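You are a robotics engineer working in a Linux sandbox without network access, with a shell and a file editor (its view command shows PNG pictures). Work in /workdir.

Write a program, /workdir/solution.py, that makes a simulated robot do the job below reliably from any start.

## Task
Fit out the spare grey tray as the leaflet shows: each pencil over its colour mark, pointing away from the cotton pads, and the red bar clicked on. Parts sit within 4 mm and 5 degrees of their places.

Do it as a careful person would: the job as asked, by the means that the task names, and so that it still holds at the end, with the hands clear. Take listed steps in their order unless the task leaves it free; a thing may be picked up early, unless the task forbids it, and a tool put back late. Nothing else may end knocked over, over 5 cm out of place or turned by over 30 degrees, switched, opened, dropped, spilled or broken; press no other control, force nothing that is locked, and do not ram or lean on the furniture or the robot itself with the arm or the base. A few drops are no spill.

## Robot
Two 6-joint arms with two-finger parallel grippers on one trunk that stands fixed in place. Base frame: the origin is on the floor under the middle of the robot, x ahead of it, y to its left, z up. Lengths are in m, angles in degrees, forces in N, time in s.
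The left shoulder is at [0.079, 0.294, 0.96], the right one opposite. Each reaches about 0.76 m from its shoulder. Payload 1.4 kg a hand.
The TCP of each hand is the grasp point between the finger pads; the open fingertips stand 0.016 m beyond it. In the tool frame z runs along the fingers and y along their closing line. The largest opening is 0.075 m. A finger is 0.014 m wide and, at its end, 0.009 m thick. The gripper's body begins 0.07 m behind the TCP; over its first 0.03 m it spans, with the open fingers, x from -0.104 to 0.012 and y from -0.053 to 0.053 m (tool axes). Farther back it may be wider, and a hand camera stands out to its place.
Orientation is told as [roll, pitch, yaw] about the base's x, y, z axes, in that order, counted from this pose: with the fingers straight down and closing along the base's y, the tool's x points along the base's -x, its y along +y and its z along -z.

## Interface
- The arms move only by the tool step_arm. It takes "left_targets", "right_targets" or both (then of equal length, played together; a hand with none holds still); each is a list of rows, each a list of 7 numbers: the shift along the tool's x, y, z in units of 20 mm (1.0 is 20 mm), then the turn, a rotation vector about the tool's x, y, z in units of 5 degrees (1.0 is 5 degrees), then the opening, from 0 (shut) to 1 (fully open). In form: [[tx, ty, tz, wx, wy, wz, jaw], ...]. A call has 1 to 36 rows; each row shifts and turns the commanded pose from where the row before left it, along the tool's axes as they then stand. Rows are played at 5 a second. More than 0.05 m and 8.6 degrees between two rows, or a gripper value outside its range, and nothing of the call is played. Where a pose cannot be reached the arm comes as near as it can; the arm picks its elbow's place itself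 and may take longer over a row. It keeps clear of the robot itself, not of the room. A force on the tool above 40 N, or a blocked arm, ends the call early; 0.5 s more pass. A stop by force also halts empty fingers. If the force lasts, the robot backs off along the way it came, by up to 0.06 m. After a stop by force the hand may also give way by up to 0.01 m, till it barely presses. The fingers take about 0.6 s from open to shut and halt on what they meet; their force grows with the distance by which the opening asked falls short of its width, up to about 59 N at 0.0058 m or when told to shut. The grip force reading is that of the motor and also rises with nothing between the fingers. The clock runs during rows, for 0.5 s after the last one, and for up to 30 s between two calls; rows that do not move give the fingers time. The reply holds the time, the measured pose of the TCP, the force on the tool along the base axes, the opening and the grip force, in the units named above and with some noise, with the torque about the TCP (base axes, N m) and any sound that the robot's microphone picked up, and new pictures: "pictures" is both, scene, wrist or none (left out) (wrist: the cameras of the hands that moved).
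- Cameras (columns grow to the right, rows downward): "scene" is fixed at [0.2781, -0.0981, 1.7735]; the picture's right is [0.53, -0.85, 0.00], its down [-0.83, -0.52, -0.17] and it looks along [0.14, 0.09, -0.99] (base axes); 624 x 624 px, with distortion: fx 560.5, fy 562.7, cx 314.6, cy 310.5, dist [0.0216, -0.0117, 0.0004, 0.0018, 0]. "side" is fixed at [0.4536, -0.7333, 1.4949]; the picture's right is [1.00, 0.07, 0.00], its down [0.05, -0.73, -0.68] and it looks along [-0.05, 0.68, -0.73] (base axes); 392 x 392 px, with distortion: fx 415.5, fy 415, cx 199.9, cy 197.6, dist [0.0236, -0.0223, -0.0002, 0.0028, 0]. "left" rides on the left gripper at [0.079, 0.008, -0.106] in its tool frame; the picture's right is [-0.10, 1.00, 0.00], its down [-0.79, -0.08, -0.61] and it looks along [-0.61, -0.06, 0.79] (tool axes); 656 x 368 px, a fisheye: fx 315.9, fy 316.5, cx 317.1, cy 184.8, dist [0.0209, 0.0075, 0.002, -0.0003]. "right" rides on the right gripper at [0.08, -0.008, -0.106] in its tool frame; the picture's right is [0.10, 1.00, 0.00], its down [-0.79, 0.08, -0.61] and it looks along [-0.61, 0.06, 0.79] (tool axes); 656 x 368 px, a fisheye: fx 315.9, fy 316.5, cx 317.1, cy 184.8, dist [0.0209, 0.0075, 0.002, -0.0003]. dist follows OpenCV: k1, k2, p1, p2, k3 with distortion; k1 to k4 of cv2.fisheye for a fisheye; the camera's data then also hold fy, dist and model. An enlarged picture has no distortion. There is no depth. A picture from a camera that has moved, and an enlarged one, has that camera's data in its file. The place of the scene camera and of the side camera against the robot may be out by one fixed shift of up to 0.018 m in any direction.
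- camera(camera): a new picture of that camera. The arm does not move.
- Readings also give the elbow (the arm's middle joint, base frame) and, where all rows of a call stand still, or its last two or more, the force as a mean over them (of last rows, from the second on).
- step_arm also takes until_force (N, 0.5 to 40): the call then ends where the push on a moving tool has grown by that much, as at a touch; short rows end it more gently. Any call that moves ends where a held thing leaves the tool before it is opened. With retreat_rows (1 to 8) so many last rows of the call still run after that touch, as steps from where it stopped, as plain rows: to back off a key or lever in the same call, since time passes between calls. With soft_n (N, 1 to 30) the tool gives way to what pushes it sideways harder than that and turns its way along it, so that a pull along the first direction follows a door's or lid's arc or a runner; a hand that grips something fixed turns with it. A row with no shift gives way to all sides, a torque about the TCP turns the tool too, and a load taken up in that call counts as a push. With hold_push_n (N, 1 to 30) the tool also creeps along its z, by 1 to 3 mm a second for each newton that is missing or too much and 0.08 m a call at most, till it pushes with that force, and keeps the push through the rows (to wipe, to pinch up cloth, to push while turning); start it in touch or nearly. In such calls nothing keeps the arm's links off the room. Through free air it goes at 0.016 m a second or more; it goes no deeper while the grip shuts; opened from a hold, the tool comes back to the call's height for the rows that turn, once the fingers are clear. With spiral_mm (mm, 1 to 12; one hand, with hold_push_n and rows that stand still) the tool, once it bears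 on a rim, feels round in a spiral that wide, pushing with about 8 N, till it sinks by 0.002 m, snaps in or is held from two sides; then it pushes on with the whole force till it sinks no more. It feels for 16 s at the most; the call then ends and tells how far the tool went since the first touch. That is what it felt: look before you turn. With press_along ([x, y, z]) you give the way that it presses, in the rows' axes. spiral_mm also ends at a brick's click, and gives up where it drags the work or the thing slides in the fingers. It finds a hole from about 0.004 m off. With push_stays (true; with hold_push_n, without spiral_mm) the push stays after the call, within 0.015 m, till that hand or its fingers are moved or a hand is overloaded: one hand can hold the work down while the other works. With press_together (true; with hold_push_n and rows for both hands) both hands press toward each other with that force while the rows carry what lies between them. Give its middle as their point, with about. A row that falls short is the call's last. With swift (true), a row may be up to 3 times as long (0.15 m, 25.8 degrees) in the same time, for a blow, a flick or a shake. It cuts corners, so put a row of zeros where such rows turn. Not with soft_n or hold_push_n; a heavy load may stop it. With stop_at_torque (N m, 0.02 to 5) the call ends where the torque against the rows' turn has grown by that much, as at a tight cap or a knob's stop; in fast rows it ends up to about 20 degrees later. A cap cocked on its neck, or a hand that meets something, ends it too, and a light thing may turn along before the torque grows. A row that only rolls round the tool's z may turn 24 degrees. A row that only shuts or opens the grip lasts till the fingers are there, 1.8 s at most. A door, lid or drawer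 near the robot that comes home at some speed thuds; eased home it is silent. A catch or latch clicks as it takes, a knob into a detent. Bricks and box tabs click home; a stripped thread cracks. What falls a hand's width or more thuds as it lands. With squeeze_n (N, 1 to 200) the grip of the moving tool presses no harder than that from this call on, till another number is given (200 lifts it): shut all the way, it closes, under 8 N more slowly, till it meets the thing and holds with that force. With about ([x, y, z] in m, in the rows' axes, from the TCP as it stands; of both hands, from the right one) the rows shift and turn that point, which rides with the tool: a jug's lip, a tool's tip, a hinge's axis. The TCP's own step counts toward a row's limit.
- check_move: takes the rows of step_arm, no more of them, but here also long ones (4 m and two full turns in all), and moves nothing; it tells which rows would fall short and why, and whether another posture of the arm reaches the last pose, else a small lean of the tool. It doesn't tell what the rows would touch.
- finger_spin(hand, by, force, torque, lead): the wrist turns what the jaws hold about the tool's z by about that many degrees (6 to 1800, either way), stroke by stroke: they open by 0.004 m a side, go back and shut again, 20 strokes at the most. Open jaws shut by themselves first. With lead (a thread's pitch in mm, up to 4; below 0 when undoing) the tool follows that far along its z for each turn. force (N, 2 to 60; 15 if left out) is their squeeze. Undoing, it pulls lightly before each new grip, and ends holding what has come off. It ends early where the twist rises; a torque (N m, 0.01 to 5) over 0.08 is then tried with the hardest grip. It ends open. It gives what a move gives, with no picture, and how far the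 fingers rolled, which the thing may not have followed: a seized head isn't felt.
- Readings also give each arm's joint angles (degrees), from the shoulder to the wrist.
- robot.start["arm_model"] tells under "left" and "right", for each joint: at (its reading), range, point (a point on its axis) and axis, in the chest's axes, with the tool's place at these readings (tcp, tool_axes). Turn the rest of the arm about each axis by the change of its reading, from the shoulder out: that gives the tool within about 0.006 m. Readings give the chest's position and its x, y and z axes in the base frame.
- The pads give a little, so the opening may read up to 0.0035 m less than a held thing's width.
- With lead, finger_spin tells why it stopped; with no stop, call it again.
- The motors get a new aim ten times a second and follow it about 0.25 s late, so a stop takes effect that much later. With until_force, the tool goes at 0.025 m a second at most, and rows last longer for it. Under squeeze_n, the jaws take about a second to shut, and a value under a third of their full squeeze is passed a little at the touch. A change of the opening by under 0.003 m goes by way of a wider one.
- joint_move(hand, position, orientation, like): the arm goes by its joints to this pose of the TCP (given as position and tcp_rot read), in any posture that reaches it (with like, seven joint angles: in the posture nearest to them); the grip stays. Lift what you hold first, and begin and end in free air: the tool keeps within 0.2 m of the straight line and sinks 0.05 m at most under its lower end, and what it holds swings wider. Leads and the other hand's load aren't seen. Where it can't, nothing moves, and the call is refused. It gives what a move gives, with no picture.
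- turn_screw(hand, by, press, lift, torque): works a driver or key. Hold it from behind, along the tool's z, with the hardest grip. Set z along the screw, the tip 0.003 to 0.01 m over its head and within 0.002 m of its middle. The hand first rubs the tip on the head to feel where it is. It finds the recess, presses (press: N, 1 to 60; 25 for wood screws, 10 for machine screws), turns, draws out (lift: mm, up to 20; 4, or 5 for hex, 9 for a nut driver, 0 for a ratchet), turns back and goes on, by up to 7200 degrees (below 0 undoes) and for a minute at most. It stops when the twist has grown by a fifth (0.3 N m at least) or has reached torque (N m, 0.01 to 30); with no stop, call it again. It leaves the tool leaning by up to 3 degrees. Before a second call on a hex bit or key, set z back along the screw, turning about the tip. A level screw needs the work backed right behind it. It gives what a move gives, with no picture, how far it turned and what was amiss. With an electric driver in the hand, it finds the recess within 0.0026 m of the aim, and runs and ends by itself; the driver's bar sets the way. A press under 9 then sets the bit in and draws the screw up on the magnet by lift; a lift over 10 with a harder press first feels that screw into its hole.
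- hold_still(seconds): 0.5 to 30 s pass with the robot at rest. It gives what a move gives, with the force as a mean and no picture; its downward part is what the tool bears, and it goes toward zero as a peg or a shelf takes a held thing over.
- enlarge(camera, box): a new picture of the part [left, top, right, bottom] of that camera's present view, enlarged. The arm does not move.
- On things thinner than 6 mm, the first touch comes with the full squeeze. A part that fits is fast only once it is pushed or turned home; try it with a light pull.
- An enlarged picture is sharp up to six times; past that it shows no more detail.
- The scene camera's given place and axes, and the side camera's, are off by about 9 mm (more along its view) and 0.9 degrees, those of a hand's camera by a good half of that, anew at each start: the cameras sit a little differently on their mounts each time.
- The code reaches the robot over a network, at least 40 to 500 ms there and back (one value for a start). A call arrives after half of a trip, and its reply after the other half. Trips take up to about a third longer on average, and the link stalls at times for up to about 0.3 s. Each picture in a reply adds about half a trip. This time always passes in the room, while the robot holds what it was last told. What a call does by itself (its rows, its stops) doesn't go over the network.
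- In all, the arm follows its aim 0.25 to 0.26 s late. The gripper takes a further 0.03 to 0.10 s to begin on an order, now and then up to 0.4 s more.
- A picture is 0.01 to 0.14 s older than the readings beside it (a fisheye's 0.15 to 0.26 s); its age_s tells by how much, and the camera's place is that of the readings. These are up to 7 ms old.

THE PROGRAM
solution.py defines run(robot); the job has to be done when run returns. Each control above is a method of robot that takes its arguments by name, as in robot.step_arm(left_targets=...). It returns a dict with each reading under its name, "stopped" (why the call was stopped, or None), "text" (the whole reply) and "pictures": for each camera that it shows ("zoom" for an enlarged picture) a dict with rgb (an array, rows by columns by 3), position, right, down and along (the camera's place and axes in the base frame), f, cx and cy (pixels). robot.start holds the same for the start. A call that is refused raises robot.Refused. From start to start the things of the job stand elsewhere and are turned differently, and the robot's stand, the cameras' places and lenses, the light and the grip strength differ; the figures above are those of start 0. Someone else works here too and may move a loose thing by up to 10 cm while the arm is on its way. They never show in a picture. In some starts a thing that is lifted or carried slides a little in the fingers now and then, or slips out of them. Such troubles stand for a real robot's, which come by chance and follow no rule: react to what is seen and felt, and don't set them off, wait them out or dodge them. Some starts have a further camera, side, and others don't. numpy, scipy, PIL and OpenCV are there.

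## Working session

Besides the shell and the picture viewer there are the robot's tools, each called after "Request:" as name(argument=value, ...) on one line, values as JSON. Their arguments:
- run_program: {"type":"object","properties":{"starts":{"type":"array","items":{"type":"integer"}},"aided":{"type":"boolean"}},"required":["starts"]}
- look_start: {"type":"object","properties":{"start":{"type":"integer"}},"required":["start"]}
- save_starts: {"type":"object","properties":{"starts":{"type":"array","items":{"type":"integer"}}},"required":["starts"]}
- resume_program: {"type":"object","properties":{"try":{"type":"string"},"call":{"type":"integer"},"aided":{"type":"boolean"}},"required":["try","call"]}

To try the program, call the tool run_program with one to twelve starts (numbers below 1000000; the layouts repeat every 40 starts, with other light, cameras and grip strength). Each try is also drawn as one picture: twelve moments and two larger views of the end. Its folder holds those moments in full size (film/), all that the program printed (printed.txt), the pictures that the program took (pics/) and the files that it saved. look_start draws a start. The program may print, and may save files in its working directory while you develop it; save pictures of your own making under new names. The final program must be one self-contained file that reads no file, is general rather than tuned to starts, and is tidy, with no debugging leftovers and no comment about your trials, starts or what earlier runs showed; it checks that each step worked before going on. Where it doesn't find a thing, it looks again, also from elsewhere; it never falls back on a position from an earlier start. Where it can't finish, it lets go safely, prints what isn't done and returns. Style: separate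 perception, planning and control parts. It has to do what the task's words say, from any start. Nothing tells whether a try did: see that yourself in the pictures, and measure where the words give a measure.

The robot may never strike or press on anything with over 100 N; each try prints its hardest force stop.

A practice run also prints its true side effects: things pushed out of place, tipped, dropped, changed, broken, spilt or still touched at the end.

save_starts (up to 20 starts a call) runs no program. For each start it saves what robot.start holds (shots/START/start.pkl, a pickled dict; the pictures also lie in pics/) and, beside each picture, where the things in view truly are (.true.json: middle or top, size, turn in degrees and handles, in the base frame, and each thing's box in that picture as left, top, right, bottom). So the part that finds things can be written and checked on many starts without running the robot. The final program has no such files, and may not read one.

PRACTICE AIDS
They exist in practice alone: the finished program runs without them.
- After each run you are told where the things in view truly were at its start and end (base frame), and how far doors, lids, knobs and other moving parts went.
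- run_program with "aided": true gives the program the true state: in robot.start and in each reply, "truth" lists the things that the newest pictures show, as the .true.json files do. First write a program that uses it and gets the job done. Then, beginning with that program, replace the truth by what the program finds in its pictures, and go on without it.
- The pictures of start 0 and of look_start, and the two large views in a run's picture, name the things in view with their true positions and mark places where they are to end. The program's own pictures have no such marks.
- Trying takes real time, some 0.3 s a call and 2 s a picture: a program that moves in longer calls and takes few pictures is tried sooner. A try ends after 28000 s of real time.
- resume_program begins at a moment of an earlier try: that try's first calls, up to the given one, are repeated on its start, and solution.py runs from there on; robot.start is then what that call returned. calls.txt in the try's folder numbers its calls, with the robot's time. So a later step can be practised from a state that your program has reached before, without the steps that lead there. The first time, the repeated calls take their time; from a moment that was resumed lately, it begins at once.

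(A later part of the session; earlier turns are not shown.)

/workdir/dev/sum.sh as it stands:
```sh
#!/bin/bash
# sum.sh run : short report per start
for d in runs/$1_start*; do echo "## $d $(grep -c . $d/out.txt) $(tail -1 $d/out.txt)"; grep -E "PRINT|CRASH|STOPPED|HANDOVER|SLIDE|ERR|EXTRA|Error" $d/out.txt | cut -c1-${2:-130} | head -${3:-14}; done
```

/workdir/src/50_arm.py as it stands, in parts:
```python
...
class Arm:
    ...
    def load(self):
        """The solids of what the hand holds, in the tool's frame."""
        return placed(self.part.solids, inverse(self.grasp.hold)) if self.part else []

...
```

Request:
run_program(starts=[25,8,12,26,14], aided=true)

```text
start 25: the program ran to its end; ended at 924 s after 306 calls; force stops 0; side effects: none; picture: runs/034_start25/film.png
truly, at the start (base frame, m): tray divider middle [0.581, 0.025, 0.761], turned -90.0 degrees; pencil rest middle [0.682, 0.157, 0.743], turned -17.0 degrees; pencil rest middle [0.699, -0.091, 0.749], turned -179.0 degrees; carmine studio pencil middle [0.472, 0.18, 0.767], turned -90.0 degrees; tangerine studio pencil middle [0.586, 0.18, 0.767], turned 90.0 degrees; lemon studio pencil middle [0.358, 0.18, 0.767], turned -90.0 degrees; leaf studio pencil middle [0.548, 0.18, 0.767], turned -90.0 degrees; turquoise studio pencil middle [0.434, 0.18, 0.767], turned 90.0 degrees; cobalt studio pencil middle [0.624, 0.18, 0.767], turned -90.0 degrees; plum studio pencil middle [0.396, 0.18, 0.767], turned -90.0 degrees; blush studio pencil middle [0.51, 0.18, 0.767], turned -90.0 degrees; banded cotton pad bundle middle [0.386, -0.298, 0.76], turned 175.0 degrees; pink block eraser middle [0.436, -0.369, 0.755], turned -157.0 degrees; green block eraser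 middle [0.587, -0.365, 0.755], turned 55.0 degrees; clip bar middle [0.617, -0.246, 0.758], turned 116.0 degrees; spare grey tray middle [0.406, -0.095, 0.763], turned -90.0 degrees
truly, at the end (base frame, m): tray divider middle [0.406, -0.057, 0.765], turned -90.0 degrees; pencil rest middle [0.521, -0.138, 0.757], turned 0.0 degrees; pencil rest middle [0.699, -0.091, 0.749], turned -179.0 degrees; carmine studio pencil middle [0.472, 0.18, 0.767], turned -90.0 degrees; tangerine studio pencil middle [0.586, 0.18, 0.767], turned 90.0 degrees; lemon studio pencil middle [0.358, 0.18, 0.767], turned -90.0 degrees; leaf studio pencil middle [0.548, 0.18, 0.767], turned -90.0 degrees; turquoise studio pencil middle [0.434, 0.18, 0.767], turned 90.0 degrees; cobalt studio pencil middle [0.624, 0.18, 0.767], turned -90.0 degrees; plum studio pencil middle [0.396, 0.18, 0.767], turned -90.0 degrees; blush studio pencil middle [0.51, 0.18, 0.767], turned -90.0 degrees; banded cotton pad bundle middle [0.386, -0.298, 0.76], turned 175.0 degrees; pink block eraser middle [0.436, -0.369, 0.755], turned -157.0 degrees; green block eraser middle [0.587, -0.365, 0.755], turned 55.0 degrees; clip bar middle [0.617, -0.246, 0.758], turned 116.0 degrees

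start 8: the program ran to its end; ended at 1051 s after 393 calls; force stops 0; side effects: none; picture: runs/034_start8/film.png
truly, at the start (base frame, m): tray divider middle [0.431, 0.125, 0.761], turned -90.0 degrees; pencil rest middle [0.546, 0.046, 0.749], turned -161.0 degrees; pencil rest middle [0.492, -0.168, 0.757], turned 8.0 degrees; carmine studio pencil middle [0.322, 0.28, 0.767], turned -90.0 degrees; tangerine studio pencil middle [0.436, 0.28, 0.767], turned 90.0 degrees; lemon studio pencil middle [0.208, 0.28, 0.767], turned -90.0 degrees; leaf studio pencil middle [0.398, 0.28, 0.767], turned -90.0 degrees; turquoise studio pencil middle [0.284, 0.28, 0.767], turned 90.0 degrees; cobalt studio pencil middle [0.474, 0.28, 0.767], turned -90.0 degrees; plum studio pencil middle [0.246, 0.28, 0.767], turned -90.0 degrees; blush studio pencil middle [0.36, 0.28, 0.767], turned -90.0 degrees; banded cotton pad bundle middle [0.195, -0.308, 0.759], turned -91.0 degrees; pink block eraser middle [0.268, -0.347, 0.747], turned -74.0 degrees; green block eraser middle [0.446, -0.115, 0.755], turned -22.0 degrees; clip bar middle [0.416, -0.28, 0.757], turned -21.0 degrees; pencil project board middle [0.341, 0.04, 0.754], turned -90.0 degrees
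truly, at the end (base frame, m): tray divider middle [0.255, 0.045, 0.765], turned -90.0 degrees; pencil rest middle [0.256, -0.099, 0.761], turned -90.0 degrees; pencil rest middle [0.256, 0.001, 0.761], turned 90.0 degrees; carmine studio pencil middle [0.202, -0.051, 0.768], turned -90.0 degrees; tangerine studio pencil middle [0.217, -0.052, 0.768], turned -90.0 degrees; lemon studio pencil middle [0.233, -0.052, 0.768], turned -90.0 degrees; leaf studio pencil middle [0.248, -0.051, 0.768], turned -90.0 degrees; turquoise studio pencil middle [0.264, -0.051, 0.768], turned -90.0 degrees; cobalt studio pencil middle [0.279, -0.052, 0.768], turned -90.0 degrees; plum studio pencil middle [0.295, -0.051, 0.768], turned -90.0 degrees; blush studio pencil middle [0.31, -0.05, 0.768], turned -90.0 degrees; banded cotton pad bundle middle [0.284, 0.101, 0.764], turned -90.0 degrees; pink block eraser middle [0.218, 0.127, 0.759], turned -90.0 degrees; green block eraser middle [0.219, 0.083, 0.759], turned -90.0 degrees; clip bar middle [0.256, -0.049, 0.782], turned -90.0 degrees

start 12: the program ran to its end; ended at 952 s after 395 calls; force stops 0; side effects: none; picture: runs/034_start12/film.png
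truly, at the start (base frame, m): tray divider middle [0.531, 0.075, 0.761], turned -90.0 degrees; pencil rest middle [0.627, -0.02, 0.755], turned -87.0 degrees; pencil rest middle [0.479, -0.084, 0.757], turned 12.0 degrees; carmine studio pencil middle [0.422, 0.23, 0.767], turned -90.0 degrees; tangerine studio pencil middle [0.536, 0.23, 0.767], turned 90.0 degrees; lemon studio pencil middle [0.308, 0.23, 0.767], turned -90.0 degrees; leaf studio pencil middle [0.498, 0.23, 0.767], turned -90.0 degrees; turquoise studio pencil middle [0.384, 0.23, 0.767], turned 90.0 degrees; cobalt studio pencil middle [0.574, 0.23, 0.767], turned -90.0 degrees; plum studio pencil middle [0.346, 0.23, 0.767], turned -90.0 degrees; blush studio pencil middle [0.46, 0.23, 0.767], turned -90.0 degrees; banded cotton pad bundle middle [0.559, -0.247, 0.76], turned -105.0 degrees; pink block eraser middle [0.623, -0.114, 0.753], turned -155.0 degrees; green block eraser middle [0.544, -0.132, 0.755], turned 164.0 degrees; clip bar middle [0.483, -0.265, 0.759], turned 2.0 degrees; pencil project board middle [0.441, -0.01, 0.754], turned -90.0 degrees
truly, at the end (base frame, m): tray divider middle [0.357, -0.006, 0.765], turned -90.0 degrees; pencil rest middle [0.357, -0.149, 0.761], turned -90.0 degrees; pencil rest middle [0.357, -0.049, 0.761], turned -90.0 degrees; carmine studio pencil middle [0.303, -0.101, 0.768], turned -90.0 degrees; tangerine studio pencil middle [0.318, -0.101, 0.768], turned -90.0 degrees; lemon studio pencil middle [0.334, -0.102, 0.768], turned -90.0 degrees; leaf studio pencil middle [0.349, -0.104, 0.768], turned -90.0 degrees; turquoise studio pencil middle [0.365, -0.101, 0.768], turned -90.0 degrees; cobalt studio pencil middle [0.38, -0.102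, 0.768], turned -90.0 degrees; plum studio pencil middle [0.396, -0.104, 0.768], turned -90.0 degrees; blush studio pencil middle [0.411, -0.102, 0.768], turned -90.0 degrees; banded cotton pad bundle middle [0.383, 0.053, 0.764], turned 90.0 degrees; pink block eraser middle [0.321, 0.076, 0.759], turned 90.0 degrees; green block eraser middle [0.322, 0.031, 0.759], turned 90.0 degrees; clip bar middle [0.357, -0.099, 0.782], turned -90.0 degrees

start 26: the program ran to its end; ended at 987 s after 414 calls; force stops 0; side effects: none; picture: runs/034_start26/film.png
truly, at the start (base frame, m): tray divider middle [0.581, 0.025, 0.761], turned -90.0 degrees; pencil rest middle [0.696, -0.085, 0.749], turned 0.0 degrees; pencil rest middle [0.669, 0.044, 0.749], turned 178.0 degrees; carmine studio pencil middle [0.472, 0.18, 0.767], turned -90.0 degrees; tangerine studio pencil middle [0.586, 0.18, 0.767], turned 90.0 degrees; lemon studio pencil middle [0.358, 0.18, 0.767], turned -90.0 degrees; leaf studio pencil middle [0.548, 0.18, 0.767], turned -90.0 degrees; turquoise studio pencil middle [0.434, 0.18, 0.767], turned 90.0 degrees; cobalt studio pencil middle [0.624, 0.18, 0.767], turned -90.0 degrees; plum studio pencil middle [0.396, 0.18, 0.767], turned -90.0 degrees; blush studio pencil middle [0.51, 0.18, 0.767], turned -90.0 degrees; banded cotton pad bundle middle [0.356, -0.39, 0.76], turned 67.0 degrees; pink block eraser middle [0.563, -0.267, 0.755], turned -70.0 degrees; green block eraser middle [0.588, -0.34, 0.755], turned 100.0 degrees; clip bar middle [0.579, -0.185, 0.759], turned -90.0 degrees; spare grey tray middle [0.406, -0.095, 0.763], turned -90.0 degrees
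truly, at the end (base frame, m): tray divider middle [0.405, -0.055, 0.765], turned -90.0 degrees; pencil rest middle [0.406, -0.199, 0.761], turned 90.0 degrees; pencil rest middle [0.405, -0.099, 0.761], turned -90.0 degrees; carmine studio pencil middle [0.351, -0.153, 0.768], turned -90.0 degrees; tangerine studio pencil middle [0.367, -0.149, 0.768], turned -90.0 degrees; lemon studio pencil middle [0.382, -0.15, 0.768], turned -90.0 degrees; leaf studio pencil middle [0.398, -0.151, 0.768], turned -90.0 degrees; turquoise studio pencil middle [0.413, -0.151, 0.768], turned -90.0 degrees; cobalt studio pencil middle [0.429, -0.15, 0.768], turned -90.0 degrees; plum studio pencil middle [0.444, -0.15, 0.768], turned -90.0 degrees; blush studio pencil middle [0.46, -0.149, 0.768], turned -90.0 degrees; banded cotton pad bundle middle [0.433, 0.003, 0.764], turned 90.0 degrees; pink block eraser middle [0.371, 0.025, 0.759], turned -90.0 degrees; green block eraser middle [0.371, -0.019, 0.759], turned 90.0 degrees; clip bar middle [0.406, -0.149, 0.782], turned -90.0 degrees

start 14: the program ran to its end; ended at 1083 s after 426 calls; force stops 0; side effects: none; picture: runs/034_start14/film.png
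truly, at the start (base frame, m): tray divider middle [0.431, 0.075, 0.761], turned -90.0 degrees; pencil rest middle [0.45, 0.033, 0.757], turned 80.0 degrees; pencil rest middle [0.406, -0.152, 0.757], turned -17.0 degrees; carmine studio pencil middle [0.322, 0.23, 0.767], turned -90.0 degrees; tangerine studio pencil middle [0.436, 0.23, 0.767], turned 90.0 degrees; lemon studio pencil middle [0.208, 0.23, 0.767], turned -90.0 degrees; leaf studio pencil middle [0.398, 0.23, 0.767], turned -90.0 degrees; turquoise studio pencil middle [0.284, 0.23, 0.767], turned 90.0 degrees; cobalt studio pencil middle [0.474, 0.23, 0.767], turned -90.0 degrees; plum studio pencil middle [0.246, 0.23, 0.767], turned -90.0 degrees; blush studio pencil middle [0.36, 0.23, 0.767], turned -90.0 degrees; banded cotton pad bundle middle [0.299, -0.389, 0.757], turned -37.0 degrees; pink block eraser middle [0.288, -0.242, 0.755], turned -14.0 degrees; green block eraser middle [0.305, -0.306, 0.755], turned -84.0 degrees; clip bar middle [0.541, -0.153, 0.747], turned -1.0 degrees; pencil project board middle [0.341, -0.01, 0.754], turned -90.0 degrees
truly, at the end (base frame, m): tray divider middle [0.257, -0.005, 0.765], turned -90.0 degrees; pencil rest middle [0.257, -0.049, 0.761], turned 90.0 degrees; pencil rest middle [0.257, -0.149, 0.761], turned -90.0 degrees; carmine studio pencil middle [0.323, 0.23, 0.767], turned -90.0 degrees; tangerine studio pencil middle [0.218, -0.102, 0.768], turned -90.0 degrees; lemon studio pencil middle [0.234, -0.101, 0.768], turned -90.0 degrees; leaf studio pencil middle [0.249, -0.104, 0.768], turned -90.0 degrees; turquoise studio pencil middle [0.265, -0.101, 0.768], turned -90.0 degrees; cobalt studio pencil middle [0.28, -0.102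, 0.768], turned -90.0 degrees; plum studio pencil middle [0.296, -0.102, 0.768], turned -90.0 degrees; blush studio pencil middle [0.311, -0.104, 0.768], turned -90.0 degrees; banded cotton pad bundle middle [0.299, -0.389, 0.757], turned -37.0 degrees; pink block eraser middle [0.288, -0.242, 0.755], turned -14.0 degrees; green block eraser middle [0.305, -0.306, 0.755], turned -84.0 degrees; clip bar middle [0.541, -0.153, 0.747], turned -1.0 degrees
```

```bash
cd /workdir; dev/sum.sh 034 160 16; grep -h -A14 DRAG runs/034_start8/out.txt runs/034_start12/out.txt| cut -c1-150 | head -70
```

```text
## runs/034_start12 411 [395 952] END r1465
[305 715] PRINT green eraser: it does not sit in its place
[384 926] EXTRA [('heard', 'snap')]
[395 952] PRINT The tray is fitted out.
## runs/034_start14 392 [426 1082] END r1625
[29 96] PRINT right camera: the board does not show where it should
[78 244] PRINT first pencil rest: the fingers have met something
[131 386] PRINT first pencil rest: it does not go down its slots
[353 890] PRINT red pencil: no hand can take it where it lies
[368 925] PRINT red pencil: no hand can take it where it lies
[382 961] PRINT red pencil: no hand can take it where it lies
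[396 997] PRINT red pencil: no hand can take it where it lies
[410 1031] PRINT red pencil: no hand can take it where it lies
[424 1068] PRINT red pencil: no hand can take it where it lies
[424 1068] PRINT Given up at: red pencil
[426 1082] PRINT Not done: red pencil, cotton pads, green eraser, pink eraser, red bar
## runs/034_start25 447 [306 924] END r1557
[88 365] STOPPED stopped in row 13 (left hand): the arm was blocked (hand on something outside); the commanded pose is now the measured one
[88 365] EXTRA [('stops so far', 1), ('stopped in row 13 (left hand)', 'the arm was blocked (hand on something outside); the commanded pose is now the measured 
[89 366] EXTRA [('stops so far', 1)]
[89 366] PRINT first pencil rest: stopped in row 13 (left hand): the arm was blocked (hand on something outside); the commanded pose is now the measured one
[90 367] EXTRA [('stops so far', 1)]
[91 369] EXTRA [('stops so far', 1)]
[92 371] EXTRA [('stops so far', 1)]
[93 373] EXTRA [('stops so far', 1)]
[94 378] EXTRA [('stops so far', 1)]
[95 382] EXTRA [('stops so far', 1)]
[103 392] EXTRA [('stops so far', 1)]
[104 395] EXTRA [('stops so far', 1)]
[105 396] EXTRA [('stops so far', 1)]
[106 399] EXTRA [('stops so far', 1)]
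[107 400] EXTRA [('stops so far', 1)]
[108 428] EXTRA [('stops so far', 1)]
## runs/034_start26 428 [414 987] END r1496
[403 960] EXTRA [('heard', 'snap')]
[414 987] PRINT The tray is fitted out.
## runs/034_start8 404 [393 1051] END r1607
[357 939] PRINT pink eraser: it does not sit in its place
[382 1022] EXTRA [('heard', 'snap')]
[393 1051] PRINT Not done: pink eraser
[261 634]   plan 3.6 r tip(-0.0 5.0 16.7) z(0.0 6.4 -7.7) w0.0 DRAG (60.0 50.0 0.0)7 swing (-0.0 -0.0 -0.0)
[267 670]  look r 0.89 435  (-0.9 3.1 0.3) open 75.1
[267 670]   track cotton pads sh 0.88 n 57 g 0.23 d (-1.0 0.1 -0.3 -0.1 0.6 -0.9)   TRUE-est (-0.7 0.9 0.7) tilt 8 h39
[267 670]   plan 4.2 r tip(-0.0 5.0 16.7) z(0.0 6.4 -7.7) w0.0 DRAG (60.0 50.0 0.0)8 swing (-0.0 0.0 0.0)
[268 692]    jaw 0.0 -> 0.1 0.0 (-0.0 -0.0 -0.1)
[270 695]    creep (1.0 -0.1 2.4 0.0 0.1 0.0) F (-0.8 0.2 3.7)
[271 700] TEXT time_s: 699.9 | left_position: [0.0602, 0.5582, 1.0108] | left_tcp_rot: [0.4, -0.2, 90.0] | left_wrist_force: [0.5, 0.7, -0.2] | left_w
[272 701]    press 4 (46.9 46.8 0.4 -0.8 4.6 0.6) None ''
[273 702]    creep (-0.9 -0.1 -1.0 -0.0 -0.0 0.0) F (2.1 0.2 -1.4)
[275 706]   plan 0.3 r tip(0.0 0.0 -1.5) z(0.0 0.0 -10.0) w44.0 open 60 swing (0.0 0.0 0.0)
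[277 713]  look r 0.84 123  (-0.6 0.2 -0.4) open 75.2
[277 713]   track cotton pads sh 0.70 n 78 g 0.63 d (-2.9 0.3 -1.0 -0.9 0.7 1.6)  WIDE TRUE-est (-0.3 0.1 0.5) tilt 0 h25
[277 713]   plan 1.4 r tip(0.0 0.0 -1.5) z(0.0 0.0 -10.0) w44.0 open 61 swing (7.0 0.0 0.0)
[279 719]  look r 0.89 85  (0.3 0.4 0.3) open 75.2
[279 719]   track cotton pads sh 0.87 n 98 g 0.75 d (0.6 0.2 -0.9 0.4 1.0 0.5)   TRUE-est (-0.1 -0.5 1.3) tilt 0 h25
[279 719]   plan 1.4 r tip(0.0 0.0 -1.5) z(0.0 0.0 -10.0) w44.0 open 61 swing (7.0 0.0 -0.0)
[280 723]    jaw 61.0 -> 63.0 0.3 (0.2 -0.0 0.0)
[282 727]    creep (-0.9 -0.2 -1.5 0.0 0.0 0.0) F (0.5 0.8 -1.2)
--
[332 780]   plan 2.5 r tip(-0.0 -2.3 9.3) z(-0.0 -6.4 -7.7) w0.0 DRAG (-140.0 -10.0 0.0)15 swing (0.0 0.0 0.0)
[337 804]  look r 0.95 37  (0.3 -0.8 1.2) open 75.0
[337 804]   track pink eraser sh 0.85 n 45 g 0.91 d (0.1 -1.9 0.3 0.1 -0.6 -0.5)   TRUE-est (-2.7 -0.8 1.9) tilt 14 h25
[337 804]   plan 2.5 r tip(-0.0 -2.3 9.3) z(-0.0 -6.4 -7.7) w0.0 DRAG (-140.0 -20.0 0.0)15 swing (-0.0 -0.0 0.0)
[338 816]    jaw 0.0 -> 0.0 44.2 (1.5 1.3 2.7)
[340 818]    creep (3.6 1.2 5.1 0.3 -0.8 -0.0) F (3.9 1.4 3.1)
[341 825] TEXT time_s: 825.2 | left_position: [0.0608, 0.5571, 1.01] | left_tcp_rot: [0.3, 0.0, 90.2] | left_wrist_force: [0.5, 0.5, -1.1] | left_wris
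[342 826]    press 4 (-88.8 1.5 1.6 6.2 -12.5 0.6) None ''
[343 828]    creep (-0.0 0.1 -1.6 0.1 0.1 -0.1) F (0.2 0.5 -1.2)
[345 830]   plan 0.6 r tip(0.0 0.0 0.9) z(0.0 0.0 -10.0) w23.6 open 40 swing (0.0 0.0 0.0)
[347 839]  look r 0.82 447  (-0.5 -0.7 -0.2) open 74.7
[347 839]   track pink eraser sh 1.00 n 52 g 0.94 d (-1.4 1.1 -0.5 -0.2 0.0 1.5)  WIDE TRUE-est (-0.5 -0.5 0.1) tilt 0 h15
[347 839]   plan 1.0 r tip(0.0 0.0 0.9) z(0.0 0.0 -10.0) w23.6 open 41 swing (-7.0 -0.0 0.0)
[349 844]  look r 0.80 502  (1.6 1.2 1.5) open 74.7
[349 844]   track pink eraser sh 1.00 n 49 g 0.95 d (-0.1 -0.0 -0.4 -0.0 -0.0 -0.2)   TRUE-est (-0.5 -0.4 0.6) tilt 0 h15
[349 844]   plan 1.0 r tip(0.0 0.0 0.9) z(0.0 0.0 -10.0) w23.6 open 41 swing (-7.0 -0.0 -0.0)
[350 849]    jaw 40.6 -> 40.7 0.1 (-0.1 -0.1 -0.1)
[352 852]    creep (-0.8 -0.2 -1.2 -0.1 0.2 0.1) F (-1.9 -1.7 1.2)
```

```bash
cd /workdir; grep -h "TEXT" runs/034_start12/out.txt | head -1 | cut -c1-1000; python - <<'EOF'
import pickle
R=pickle.load(open('/workdir/runs/034_start12/rec.pkl','rb'))
n,k,x=R[341]; print(x['text'][-900:]); import numpy as np; np.set_printoptions(precision=2,suppress=True); print(np.array(k['right_targets']), {a:b for a,b in k.items() if 'targets' not in a})
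EOF
grep -v "stops so far" runs/034_start25/out.txt | sed -n '/first pencil rest r/,$p' | cut -c1-170 | head -90
```

```text
[341 825] TEXT time_s: 825.2 | left_position: [0.0608, 0.5571, 1.01] | left_tcp_rot: [0.3, 0.0, 90.2] | left_wrist_force: [0.5, 0.5, -1.1] | left_wrist_torque: [0.02, 0.01, -0.04] | left_opening: 0.0751 | left_grip_force: 0.0 | left_joint angles: [-89.7, 6.7, 0.0, 90.8, 82.6, 90.3, 0.5] | left_elbow: [0.0612, 0.3498, 1.2197] | right_position: [0.5352, -0.1141, 0.7764] | right_tcp_rot: [42.3, 3.3, -62.9] | right_wrist_force: [4.3, 2.9, 4.8] | right_wrist_torque: [0.03, -0.09, -0.05] | right_opening: 0.0 | right_grip_force: 44.6 | right_joint angles: [12.6, 44.0, 0.0, 111.3, -16.3, 77.9, 81.3] | right_elbow: [0.2587, -0.2556, 1.1498] | right joints allow a turn about the tool's z of: [30.0, -200.0] | chest position: [0.0, 0.0002, 0.96] | chest axes: [[1.0, 0.0, 0.0], [0.0, 1.0, -0.0001], [0.0, 0.0001, 1.0]]
time_s: 825.2
left_position: [0.0608, 0.5571, 1.01]
left_tcp_rot: [0.3, 0.0, 90.2]
left_wrist_force: [0.5, 0.5, -1.1]
left_wrist_torque: [0.02, 0.01, -0.04]
left_opening: 0.0751
left_grip_force: 0.0
left_joint angles: [-89.7, 6.7, 0.0, 90.8, 82.6, 90.3, 0.5]
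left_elbow: [0.0612, 0.3498, 1.2197]
right_position: [0.5352, -0.1141, 0.7764]
right_tcp_rot: [42.3, 3.3, -62.9]
right_wrist_force: [4.3, 2.9, 4.8]
right_wrist_torque: [0.03, -0.09, -0.05]
right_opening: 0.0
right_grip_force: 44.6
right_joint angles: [12.6, 44.0, 0.0, 111.3, -16.3, 77.9, 81.3]
right_elbow: [0.2587, -0.2556, 1.1498]
right joints allow a turn about the tool's z of: [30.0, -200.0]
chest position: [0.0, 0.0002, 0.96]
chest axes: [[1.0, 0.0, 0.0], [0.0, 1.0, -0.0001], [0.0, 0.0001, 1.0]]
[[-0.01  0.89 -0.69 -0.47  0.04 -0.04  0.  ]
 [ 0.    0.    0.    0.    0.    0.    0.  ]
 [ 0.    0.    0.    0.    0.    0.    0.  ]
 [ 0.    0.    0.    0.    0.    0.    0.  ]
 [ 0.    0.    0.    0.    0.    0.    0.  ]
 [ 0.    0.    0.    0.    0.    0.    0.  ]
 [ 0.    0.    0.    0.    0.    0.    0.  ]
 [ 0.    0.    0.    0.    0.    0.    0.  ]
 [ 0.    0.    0.    0.    0.    0.    0.  ]
 [ 0.    0.    0.    0.    0.    0.    0.  ]
 [ 0.3   0.02 -0.42 -0.14 -0.1  -0.03  0.  ]
 [ 0.14 -0.28 -0.13  0.01 -0.01  0.    0.  ]
 [ 0.16 -0.27 -0.13  0.    0.02  0.    0.  ]
 [ 0.14 -0.28 -0.13  0.01 -0.01  0.    0.  ]
 [ 0.16 -0.27 -0.13  0.    0.02  0.    0.  ]
 [ 0.14 -0.28 -0.13  0.01 -0.01  0.    0.  ]
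 [ 0.16 -0.27 -0.13  0.    0.02  0.    0.  ]
 [ 0.14 -0.28 -0.13  0.01 -0.01  0.    0.  ]
 [ 0.16 -0.27 -0.14  0.    0.02  0.    0.  ]
 [ 0.13 -0.28 -0.13  0.01 -0.02  0.    0.  ]
 [ 0.16 -0.27 -0.14  0.    0.02  0.    0.  ]
 [ 0.13 -0.28 -0.13  0.01 -0.02  0.    0.  ]
 [ 0.16 -0.27 -0.14  0.    0.02  0.    0.  ]
 [ 0.13 -0.28 -0.13  0.01 -0.02  0.    0.  ]
 [ 0.16 -0.27 -0.14  0.    0.02  0.    0.  ]
 [ 0.13 -0.28 -0.13  0.01 -0.02  0.    0.  ]
 [ 0.16 -0.27 -0.14  0.    0.02  0.    0.  ]
 [ 0.13 -0.28 -0.13  0.01 -0.02  0.    0.  ]
 [-0.35 -0.31 -0.24 -0.04  0.14 -0.    0.  ]
 [-0.11 -0.3  -0.16  0.   -0.   -0.    0.  ]
 [-0.11 -0.3  -0.16  0.   -0.   -0.    0.  ]
 [-0.11 -0.3  -0.16  0.   -0.   -0.    0.  ]] {'hold_push_n': 4, 'press_along': [-0.06877210868421482, -0.47495622101352913, 0.8773180638671907]}
[68 167] ===== first pencil rest r263
[68 167]   plan 3.5 l tip(0.0 4.6 2.5) z(-0.0 -8.5 5.3) w0.0 DRAG (-170.0 200.0 0.0)36 swing (-0.0 0.0 -0.0)
[70 204]  look l 0.90 371  (0.4 -0.7 -1.0) open 74.5
[70 204]   track first pencil rest sh 1.00 n 63 g 0.71 d (0.2 -0.3 0.9 0.2 -0.3 -0.3)   TRUE-est (0.3 1.1 -0.1) tilt 90 h6
[70 204]   plan 4.0 l tip(0.0 4.6 2.5) z(-0.0 -8.5 5.3) w0.0 DRAG (-180.0 200.0 0.0)37 swing (-0.0 -0.0 -0.0)
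[71 239]    jaw 0.0 -> 0.0 0.0 (-1.7 0.8 -3.2)
[73 242]    creep (1.5 -1.1 3.7 -0.0 -0.4 -0.0) F (-3.7 0.3 1.4)
[74 251] TEXT time_s: 250.7 | left_position: [0.7017, 0.3115, 0.7557] | left_tcp_rot: [-36.7, 1.0, 77.2] | left_wrist_force: [-2.9, -2.3, 5.9] | left_wrist_torque: [-0.03
[75 257] TEXT time_s: 257.0 | left_position: [0.5693, 0.3586, 0.7492] | left_tcp_rot: [-46.8, -3.9, 79.2] | left_wrist_force: [7.2, -2.8, 5.8] | left_wrist_torque: [-0.04
[76 258]    press 4 (-111.4 203.1 -6.8 0.7 -18.0 -1.5) None ''
[77 259]    creep (0.7 0.4 0.0 -0.0 0.1 0.0) F (1.4 -0.4 -2.1)
[79 262]   plan 16.7 l tip(2.0 -2.5 0.0) z(1.7 -9.8 0.0) w17.6 open 34 swing (-0.0 -0.0 0.0)
[81 282]  look l 0.86 56  (1.2 0.6 0.7) open 75.1
[81 282]   track first pencil rest sh 1.00 n 31 g 0.75 d (1.5 -12.1 -5.6 90.1 5.8 3.7)  WIDE TRUE-est (2.5 0.3 -0.2) tilt 90 h6
[81 282]   plan 5.3 l tip(-0.0 4.9 2.3) z(-0.0 -7.7 6.4) w0.0 DRAG (-210.0 60.0 0.0)25 swing (0.0 0.0 -0.0)
[83 315]  look l 0.90 19 UNFIXED (0.1 -0.3 0.1) open 75.1
[83 315]   track first pencil rest sh 0.99 n 68 g 0.77 d (-3.3 0.7 5.1 -0.3 1.5 0.4)   TRUE-est (-1.9 4.6 -1.0) tilt 90 h6
[83 315]   plan 3.4 l tip(-0.0 4.9 2.3) z(-0.0 -7.7 6.4) w0.0 DRAG (-210.0 70.0 0.0)26 swing (0.0 0.0 -0.0)
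[84 350]    jaw 0.0 -> 0.1 0.1 (0.3 -0.0 -0.5)
[86 353]    creep (3.4 0.5 5.7 -0.0 -1.0 0.0) F (-0.2 0.7 2.6)
[87 361] TEXT time_s: 361.3 | left_position: [0.6409, 0.3628, 0.7506] | left_tcp_rot: [53.5, 3.7, -101.9] | left_wrist_force: [5.5, -1.4, 3.0] | left_wrist_torque: [-0.06
[88 365] STOPPED stopped in row 13 (left hand): the arm was blocked (hand on something outside); the commanded pose is now the measured one
[89 366] PRINT first pencil rest: stopped in row 13 (left hand): the arm was blocked (hand on something outside); the commanded pose is now the measured one
[89 366]   free_hands
[90 367]    jaw 5.1 -> 4.1 0.0 (0.1 0.1 0.4)
[91 369]    creep (0.3 -1.4 -0.3 -0.0 0.0 -0.0) F (1.3 0.6 -1.7)
[93 373] ===== first pencil rest r683
[93 373]   SEARCH first pencil rest
[102 382] survey scene (398.4 -98.7 744.2 -0.5 0.8 0.1)
[102 382]   located first pencil rest (313.2 418.4 -5.1 74.9 59.6 59.1) False
[105 396]  look l 0.87 195  (-2.3 2.0 -0.3) open 75.1
[107 400]  look l 0.79 99  (-0.2 1.6 -0.6) open 75.1
[107 400]   track first pencil rest sh 0.78 n 45 g 0.58 d (0.8 0.1 0.8 0.4 0.3 0.3)   TRUE-est (4.8 15.1 -0.0) tilt 90 h6
[107 400]   STUDY first pencil rest True (314.9 419.1 -5.6 75.8 60.5 59.6) TRUE-est (4.1 14.9 0.6) tilt 90 h6
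[107 400]   plan 3.0 l tip(1.1 4.9 2.0) z(3.2 -7.7 5.6) w0.0 DRAG (-210.0 30.0 0.0)22 swing (-0.0 -0.0 0.0)
[109 428]  look l 0.71 116  (1.2 -0.3 1.0) open 75.1
[109 428]   track first pencil rest sh 0.79 n 48 g 0.45 d (2.1 0.5 1.6 -0.1 -0.5 0.3)   TRUE-est (2.0 13.1 0.2) tilt 90 h6
[109 428]   plan 3.1 l tip(1.1 4.9 2.0) z(3.2 -7.7 5.6) w0.0 DRAG (-220.0 30.0 0.0)23 swing (0.0 -0.0 -0.0)
[110 455]    jaw 0.0 -> 0.0 0.1 (-0.4 0.0 -1.1)
[112 458]    creep (2.0 0.1 5.7 0.1 -0.5 0.0) F (-3.0 1.2 0.4)
[114 469] STOPPED stopped in row 8 (left hand): the arm was blocked (hand on something outside); the commanded pose is now the measured one
[115 470] PRINT first pencil rest: stopped in row 8 (left hand): the arm was blocked (hand on something outside); the commanded pose is now the measured one
[115 470]   free_hands
[116 471]    jaw 5.0 -> 5.9 0.0 (-0.0 0.0 -0.1)
[117 472]    creep (1.2 0.3 1.6 0.3 -0.0 0.2) F (0.9 0.4 -1.9)
[119 476] ===== first pencil rest r843
[119 476]   SEARCH first pencil rest
[128 486] survey scene (398.4 -98.7 744.2 -0.5 0.8 0.1)
[128 486]   located first pencil rest None False
[135 486] survey side (398.4 -98.7 744.2 -0.5 0.8 0.1)
[135 486]   located first pencil rest None False
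[138 517]  look r 0.97 264  (-2.5 -1.1 -1.7) open 74.9
[138 517]   track first pencil rest sh 0.57 n 13 g -0.33 d (-2.1 -1.5 -31.4 -89.2 -14.6 -14.1) FAILED WIDE TRUE-est (220.5 43.5 -1.2) tilt 0 h18
[140 526]  look r 0.87 482  (1.6 -1.0 -0.1) open 74.9
[140 526]   track first pencil rest sh 0.76 n 13 g 0.47 d (16.3 0.2 -9.2 -90.1 -6.7 0.6)   TRUE-est (9.3 33.3 -0.0) tilt 90 h6
[145 546]  look l 0.85 484  (-0.5 0.2 -0.3) open 74.4
[147 551]  look l 0.74 178  MULTI (0.5 0.8 0.3) open 74.4
[147 551]   track first pencil rest sh 0.47 n 26 g 0.18 d (4.1 0.2 1.3 -0.0 -0.6 0.4)   TRUE-est (9.6 29.0 0.2) tilt 90 h6
[147 551]   STUDY first pencil rest True (152.6 442.4 -5.5 75.8 61.1 59.3) TRUE-est (8.4 30.6 0.5) tilt 90 h6
[147 551]   plan 16.8 l tip(0.0 -2.6 0.0) z(0.0 -10.0 0.0) w17.6 open 34 swing (-0.0 0.0 0.0)
[149 588]  look l 0.95 74  (1.8 0.2 0.9) open 74.4
[149 588]   track first pencil rest sh 0.72 n 58 g 0.51 d (0.3 0.3 0.1 -0.2 0.0 0.2)   TRUE-est (8.2 30.3 0.2) tilt 90 h6
[149 588]   plan 16.5 l tip(0.0 -2.6 0.0) z(0.0 -10.0 0.0) w17.6 open 34 swing (-0.0 0.0 -0.0)
[150 622]    jaw 33.6 -> 33.5 0.1 (-0.2 -0.0 -1.1)
[152 624]    creep (0.8 -0.1 2.3 -0.0 0.0 -0.0) F (2.2 -1.0 5.3)
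[153 626]    creep (0.6 -0.1 2.4 -0.0 0.0 -0.0) F (3.2 0.1 2.5)
[154 626]    creep (0.6 -0.1 2.4 -0.0 0.1 -0.0) F (1.9 -0.8 2.8)
[155 627]    creep (0.4 -0.1 2.2 -0.0 0.1 -0.0) F (1.9 0.1 0.7)
[156 628]    creep (0.9 -0.1 5.3 -0.0 -0.2 -0.1) F (0.2 -0.8 5.1)
[157 630]    jaw 0.0 -> 17.0 21.8 (0.3 -0.1 -0.0)
[158 632]    creep (-0.9 0.0 -2.1 -0.0 0.2 0.0) F (-0.3 -0.2 -0.7)
[159 633]   HANDOVER (-58.6 97.3 94.4 45.0 7.9 18.9) r tip(33.0 -0.0 -5.0) z(1.7 -0.0 -9.8) w6.0
[161 639]  look l 0.71 311  MULTI (-0.1 1.4 -1.7) open 17.0
[161 639]   in_hand first pencil rest sh 0.78 n 42 g 0.21 d (-0.0 0.1 -0.2 0.1 0.9 0.3)   TRUE-est (30.0 11.8 0.0) tilt 46 h18
[162 642]    jaw 30.0 -> 29.9 0.1 (-0.5 -1.2 2.7)
[166 652]  look r 0.85 418  (1.3 -1.5 -2.9) open 29.9
[166 652]   offered first pencil rest sh 0.91 n 79 g 0.25 d (-0.2 -0.2 -0.0 0.5 0.1 0.2)   TRUE-est (30.2 11.0 1.2) tilt 46 h19
[168 654]  look r 0.85 421  (0.5 0.2 0.7) open 29.9
[168 654]   offered first pencil rest sh 0.89 n 74 g 0.22 d (0.2 -0.1 0.7 -0.0 0.0 -0.2)   TRUE-est (29.7 11.5 0.8) tilt 46 h18
[170 658]    creep (-0.9 0.4 -0.3 0.2 0.5 0.2) F (-0.2 -0.2 1.9)
[171 660]    jaw 0.0 -> 5.6 25.2 (0.4 0.2 0.1)
[172 662]    jaw 29.6 -> 29.9 0.1 (0.3 -0.4 0.5)
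[178 680]  look r 0.84 704  (-0.6 0.0 -0.6) open 5.5
[178 680]   in_hand first pencil rest sh 0.91 n 92 g 0.33 d (0.1 -0.1 0.2 0.1 0.1 0.1)   TRUE-est (32.7 0.5 0.2) tilt 0 h18
[180 683]  look r 0.89 752  (1.2 0.4 0.7) open 5.5
[180 683]   in_hand first pencil rest sh 0.92 n 92 g 0.34 d (-0.1 -0.0 0.1 -0.0 0.0 -0.0)   TRUE-est (32.5 0.3 -3.7) tilt 7 h34
[181 685]    creep (-0.4 -0.7 4.9 -0.0 0.1 -0.2) F (0.0 -0.9 5.1)
[184 688]  look r 0.88 755  (0.0 0.3 -0.2) open 5.5
[184 688]   in_hand first pencil rest sh 0.92 n 92 g 0.32 d (-0.1 0.0 0.1 0.0 0.0 -0.0)   TRUE-est (32.3 0.3 -3.2) tilt 7 h33
[185 690]    creep (0.7 0.2 4.8 0.1 -0.0 0.0) F (1.5 -0.7 5.4)
```

```bash
cd /workdir; f=runs/034_start14/out.txt; sed -n '/^\[1[0-9] /,/^\[40 /p' $f | cut -c1-150 | head -24; echo ...; sed -n '/first pencil rest r/,/second pencil rest r/p' $f | grep -v "creep" | cut -c1-165 | head -64; echo ...; sed -n '/= red pencil r/,$p' $f | cut -c1-165 | head -22
```

```text
[11 11] survey scene (249.4 -63.0 746.9 0.0 0.1 -0.8)
[11 11]   located first pencil rest (201.0 76.8 8.8 0.1 0.0 170.0) False
[11 11]   located second pencil rest (150.0 -107.0 8.8 0.2 0.2 72.9) False
[11 11]   located cotton pads (43.6 -343.4 7.4 4.7 -4.4 142.9) False
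[11 11]   located green eraser (48.9 -260.9 7.3 -0.9 -0.3 6.1) False
[11 11]   located pink eraser (32.0 -196.9 7.3 -0.9 -0.7 75.8) False
[11 11]   located red bar (286.1 -107.9 -2.4 76.5 73.4 63.4) False
[14 51]  look l 0.75 706  (-8.4 3.2 -1.5) open 75.2
[16 57]  look l 0.89 287  (14.1 1.6 -2.1) open 75.2
[18 61]  look l 0.84 415  (-0.1 -0.4 1.7) open 75.2
[20 65]  look l 0.91 845  (1.7 0.3 -1.5) open 75.2
[22 70]  look l 0.85 321  (-0.2 0.6 -3.0) open 75.2
[22 70] mount (1.8 -4.7 -8.0 -0.4 0.0 -0.1) off (0.8 0.7 -0.4 3.0 -0.9 -0.4)
[27 89]  look r 0.37 193 UNFIXED MULTI (-0.8 -1.1 -0.9) open 74.9
[29 96]  look r 0.82 263  MULTI (-1.0 -31.9 -5.2) open 74.9
[29 96] PRINT right camera: the board does not show where it should
[29 96]   free_hands
[31 103]  look r 0.80 506  (5.2 -1.9 1.0) open 74.9
[33 108]  look r 0.85 611  (2.0 -9.1 -1.3) open 74.9
[35 113]  look r 0.88 289  (-0.5 0.0 -0.8) open 74.9
[37 118]  look r 0.81 422  (3.1 2.0 -2.8) open 74.9
[39 122]  look r 0.89 250  (0.2 1.1 1.0) open 74.9
[39 122] mount (-0.4 -0.1 -0.2 -0.3 -0.1 0.1) off (0.4 0.2 0.6 4.1 0.5 -1.5)
[39 122] ===== divider r180
...
[64 181] ===== first pencil rest r274
[64 181]   plan 12.9 l tip(31.0 0.0 -5.7) z(0.0 0.0 -10.0) w6.0 open 16 swing (-0.0 0.0 0.0)
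[67 200]  look l 0.82 508  (-0.6 -0.7 1.2) open 75.2
[67 200]   track first pencil rest sh 0.93 n 83 g 0.44 d (0.7 0.3 0.0 0.0 0.0 -0.2)   TRUE-est (-7.2 1.4 0.2) tilt 0 h18
[67 200]   plan 11.5 r tip(27.0 0.0 0.7) z(-3.4 0.0 -9.4) w6.0 open 23 swing (7.0 -0.0 0.0)
[72 228]  look r 0.74 571  (1.5 -0.0 -0.4) open 74.9
[72 228]   track first pencil rest sh 1.00 n 68 g 0.38 d (5.5 -0.3 0.0 0.1 -0.1 -0.1)   TRUE-est (-1.9 0.2 0.2) tilt 0 h18
[72 228]   plan 11.7 r tip(27.0 0.0 1.9) z(-3.4 0.0 -9.4) w6.0 open 25 swing (21.0 -0.0 0.0)
[73 237]    jaw 24.9 -> 25.3 0.1 (0.1 0.3 0.1)
[78 244] PRINT first pencil rest: the fingers have met something
[78 244]   free_hands
[79 245]    jaw 30.5 -> 30.4 0.1 (-0.5 -0.7 1.9)
[82 250] ===== first pencil rest r392
[82 250]   SEARCH first pencil rest
[91 260] survey scene (249.4 -63.0 746.9 0.0 0.1 -0.8)
[91 260]   located first pencil rest (202.1 76.4 8.8 0.0 0.7 170.0) False
[94 279]  look l 0.92 475  (-0.5 -0.9 1.4) open 75.2
[96 285]  look l 0.83 465  (-0.0 -0.5 -0.8) open 75.2
[96 285]   track first pencil rest sh 0.87 n 41 g 0.31 d (5.5 -0.6 -0.4 0.3 0.2 -0.1)   TRUE-est (-3.8 0.2 0.6) tilt 0 h18
[96 285]   STUDY first pencil rest True (194.1 78.0 9.2 -0.1 0.7 170.0) TRUE-est (-1.1 -0.0 -0.2) tilt 0 h18
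[96 285]   plan 10.4 r tip(11.5 0.0 -0.6) z(-3.4 0.0 -9.4) w6.0 open 26 swing (-0.0 -0.0 -15.0)
[101 316]  look r 0.82 616  (1.0 -1.5 -0.5) open 74.7
[101 316]   track first pencil rest sh 1.00 n 131 g 0.49 d (-0.0 0.1 0.0 -0.0 -0.0 -0.2)   TRUE-est (-1.1 0.1 -0.2) tilt 0 h18
[101 316]   plan 10.0 r tip(11.5 0.0 -3.1) z(-3.4 0.0 -9.4) w6.0 open 24 swing (13.0 -0.0 -0.0)
[103 325]  look r 0.70 463  MULTI (0.8 -0.4 -0.2) open 74.7
[103 325]   track first pencil rest sh 1.00 n 74 g 0.35 d (-0.4 -0.1 -0.2 0.1 0.2 0.0)   TRUE-est (-1.5 0.1 -0.0) tilt 0 h18
[103 325]   plan 10.0 r tip(11.5 0.0 -3.1) z(-3.4 0.0 -9.4) w6.0 open 23 swing (7.0 -0.0 -0.0)
[104 335]    jaw 23.0 -> 22.8 0.1 (-0.0 0.0 -0.0)
[108 341]    jaw 0.0 -> 5.3 26.5 (-0.3 -0.6 0.5)
[112 351]  look r 0.85 782  (-1.4 -2.2 -1.1) open 5.3
[112 351]   in_hand first pencil rest sh 1.00 n 46 g 0.38 d (-0.5 0.0 -0.2 0.8 -0.2 0.0)   TRUE-est (-1.2 -0.4 -0.2) tilt 1 h19
[114 354]  look r 0.86 861  (-0.5 0.2 0.6) open 5.3
[114 354]   in_hand first pencil rest sh 1.00 n 49 g 0.48 d (-0.3 0.0 -0.1 0.5 -0.1 0.0)   TRUE-est (-1.0 -0.4 -0.0) tilt 7 h33
[121 366]  look r 0.88 885  (-0.2 0.1 0.2) open 5.3
[121 366]   in_hand first pencil rest sh 1.00 n 89 g 0.48 d (-0.1 0.0 0.1 0.2 0.0 0.1)   TRUE-est (-0.7 1.0 -0.2) tilt 7 h34
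[127 377]  look r 0.85 826  (-0.5 -0.2 0.4) open 5.3
[127 377]   in_hand first pencil rest sh 1.00 n 82 g 0.46 d (-0.1 -0.0 0.1 -0.0 0.1 0.0)   TRUE-est (-0.6 0.8 -0.1) tilt 7 h33
[131 386] PRINT first pencil rest: it does not go down its slots
[131 386]   free_hands
[133 392]   lower (115.0 0.0 -4.1 0.0 0.0 90.0)
[136 397]    jaw 14.0 -> 14.5 0.0 (-0.0 -0.2 -0.2)
[139 401] ===== first pencil rest r659
[139 401]   plan 10.7 r tip(-27.0 0.0 -1.8) z(3.4 -0.0 -9.4) w6.0 open 26 swing (0.0 -0.0 15.0)
[141 414]  look r 0.88 400  (-0.5 1.4 0.6) open 75.0
[141 414]   track first pencil rest sh 1.00 n 79 g 0.52 d (-0.8 0.1 0.0 -0.7 0.1 -0.1)   TRUE-est (-0.6 0.4 0.2) tilt 0 h18
[141 414]   plan 10.8 r tip(-27.0 0.0 0.7) z(3.4 -0.0 -9.4) w6.0 open 25 swing (21.0 -0.0 -0.0)
[143 424]  look r 0.78 274  (1.3 1.0 -0.4) open 75.0
[143 424]   track first pencil rest sh 1.00 n 64 g 0.34 d (0.1 0.1 -0.0 0.6 0.0 0.1)   TRUE-est (-0.6 0.3 0.2) tilt 0 h18
[143 424]   plan 10.8 r tip(-27.0 0.0 0.7) z(3.4 -0.0 -9.4) w6.0 open 25 swing (21.0 0.0 0.0)
[144 434]    jaw 24.9 -> 24.9 0.0 (0.6 0.2 0.0)
[147 440]    jaw 0.0 -> 5.5 26.0 (0.2 1.3 0.1)
[151 447]  look r 0.85 808  (0.4 -0.9 -0.3) open 5.5
[151 447]   in_hand first pencil rest sh 1.00 n 55 g 0.39 d (0.3 -0.3 -0.1 -0.8 0.1 -0.2)   TRUE-est (-2.0 0.7 1.6) tilt 0 h18
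[153 450]  look r 0.86 817  (-0.1 0.7 1.3) open 5.5
[153 450]   in_hand first pencil rest sh 0.98 n 52 g 0.44 d (0.3 0.0 -0.1 -0.3 0.1 0.1)   TRUE-est (-1.7 0.2 1.7) tilt 7 h34
[158 459]    jaw 13.0 -> 13.4 0.0 (-1.1 -1.1 0.2)
[163 468]  look r 0.85 407  (1.0 0.0 -0.4) open 74.9
[163 468]   in_place first pencil rest sh 0.97 n 59 g 0.46 d (-0.0 -0.2 0.0 -0.7 0.0 0.2)   TRUE-est (0.0 0.2 0.1) tilt 0 h18
[163 468]   SEEN first pencil rest True (-0.0 -0.2 0.0 -0.7 0.0 0.2) TRUE (0.0 0.0 0.1) tilt 0 h18
[163 468] ===== second pencil rest r766
...
[353 890] ===== red pencil r1357
[353 890]   plan None
[353 890] PRINT red pencil: no hand can take it where it lies
[353 890]   free_hands
[353 890] ===== red pencil r1364
[353 890]   SEARCH red pencil
[363 907] survey scene (249.4 -63.0 746.9 0.0 0.1 -0.8)
[363 907]   located red pencil (66.2 274.4 17.3 0.2 0.2 -90.0) True
[366 919]  look l 0.92 551  (-0.0 0.0 0.2) open 75.0
[368 925]  look l 0.78 431  (0.0 0.1 0.7) open 75.0
[368 925]   track red pencil sh 0.93 n 68 g 0.65 d (-0.2 0.7 0.0 -0.0 -0.0 -0.0)   TRUE-est (-0.9 -0.6 1.7) tilt 1 h8
[368 925]   STUDY red pencil True (65.7 274.3 19.2 0.2 0.2 -90.0) TRUE-est (0.3 -0.3 -0.2) tilt 1 h8
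[368 925]   plan None
[368 925] PRINT red pencil: no hand can take it where it lies
[368 925]   free_hands
[368 925] ===== red pencil r1412
[368 925]   SEARCH red pencil
[377 941] survey scene (249.4 -63.0 746.9 0.0 0.1 -0.8)
[377 941]   located red pencil (66.2 274.4 17.3 0.2 0.2 -90.0) True
[380 955]  look l 0.90 552  (0.1 -0.1 0.5) open 75.0
[382 961]  look l 0.78 430  (-0.2 0.1 0.3) open 75.0
[382 961]   track red pencil sh 0.94 n 68 g 0.66 d (-0.2 0.7 -0.0 -0.0 -0.0 -0.0)   TRUE-est (-0.9 -0.6 1.7) tilt 1 h8
```

```bash
cd /workdir; sed -n '/^class Sighting/,/^class Survey/p' src/33_find.py; cat dev/ov.py
```

```text
class Sighting:
    """A part's pose fitted in a view, with how well the picture bears it out.

    With `ranging` off, the picture is not trusted for the part's distance from the camera.
    A sighting is `clear`, `likely`, `ruled_out`, or none of these where the picture shows too little.
    """

    def __init__(self, view, part, guess, covariance, scenery, evidence, ranging):
        values, vectors = np.linalg.eigh(covariance)
        spread = vectors * np.sqrt(values.clip(1e-6))
        eye = carry(inverse(guess), view.pose[:3, 3])
        away = np.zeros(6)
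        if not ranging:
            seen = Outline(view, part.solids, guess, scenery).points
            away[:3] = 4 * unit(unit(seen - eye).sum(0))
        reach = min(22.0, 3 + 6 * view.focal[0] / np.linalg.norm(eye))
        fit = Fit([view], part.solids, guess, np.column_stack([spread, away]), scenery, reach)
        self.pose, self.share, self.covariance = guess @ nudge(spread @ fit.state[:6]), fit.share, covariance
        self.doubt = spread @ np.linalg.inv(fit.information)[:6, :6] @ spread.T
        self.gain, self.mean_gain = evidence.gain(part.solids, fit.pose)
        self.merit = max(self.gain, 0.1) * self.share ** 2 * (1 + 0.15 * guess[2, 2]) * (0.6 if guess[2, 2] < -0.5 else 1)
        self.clear = fit.count > 25 and self.share > 0.75
        self.likely = (fit.count > (2 if self.mean_gain > 0.4 else 12)
                       and self.share > (0.45 if self.mean_gain > 0.12 else 0.62 if self.mean_gain > -0.15 else 0.8))
        self.ruled_out = not self.likely and (self.mean_gain < -0.15 or fit.missed > 6 and self.share < 0.4)


def sight(view, part, guesses, scenery, loyal=True, held=False):
    """The best sighting of a part out of some guesses, each a pose and its covariance.

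    When `loyal`, a likely sighting from the first guess gives way only to a clearly better one.
    """
    evidence = Evidence(view, scenery, part.solids, guesses[0][0])
    first, *others = (Sighting(view, part, *guess, scenery, evidence, not held) for guess in guesses)
    if loyal and first.likely:
        others = [s for s in others if s.gain > 1.1 * max(first.gain, 10) and s.merit > 1.15 * first.merit]
    best = max([first] + others, key=lambda s: s.merit)
    if part.kind == "pencil":
        motion = along_paint(view, part, best.pose, scenery, evidence.tint, held)
        best.clear = False
        if motion is not None:
            pinned = np.diag([0.05, 1, 1, 1, 1, 1]) @ adjoint(pose(motion[:3, :3]))
            best = Sighting(view, part, best.pose @ motion, pinned @ best.covariance @ pinned.T, scenery, evidence, not held)
    return best


class Survey:
import sys,cv2,numpy as np
# ov.py cols scale run:n[:x0,y0,x1,y1] ...
n=int(sys.argv[1]); sc=float(sys.argv[2]); ims=[]
for a in sys.argv[3:]:
    p=a.split(':'); im=cv2.imread('/workdir/runs/%s/o%03d.jpg'%(p[0].replace('s','_start'),int(p[1])))
    if len(p)>2: x0,y0,x1,y1=map(int,p[2].split(',')); im=im[y0:y1,x0:x1]
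    im=cv2.resize(im,None,fx=sc,fy=sc,interpolation=cv2.INTER_AREA if sc<1 else cv2.INTER_CUBIC); cv2.putText(im,':'.join(p[:2]),(3,im.shape[0]-5),0,.5,(0,255,255),1); ims.append(im)
h=max(i.shape[0] for i in ims);w=max(i.shape[1] for i in ims)
ims=[np.pad(i,((0,h-i.shape[0]),(0,w-i.shape[1]),(0,0))) for i in ims]
while len(ims)%n: ims.append(np.zeros_like(ims[0]))
cv2.imwrite('/workdir/v/a.png',np.vstack([np.hstack(ims[i:i+n]) for i in range(0,len(ims),n)]))
```

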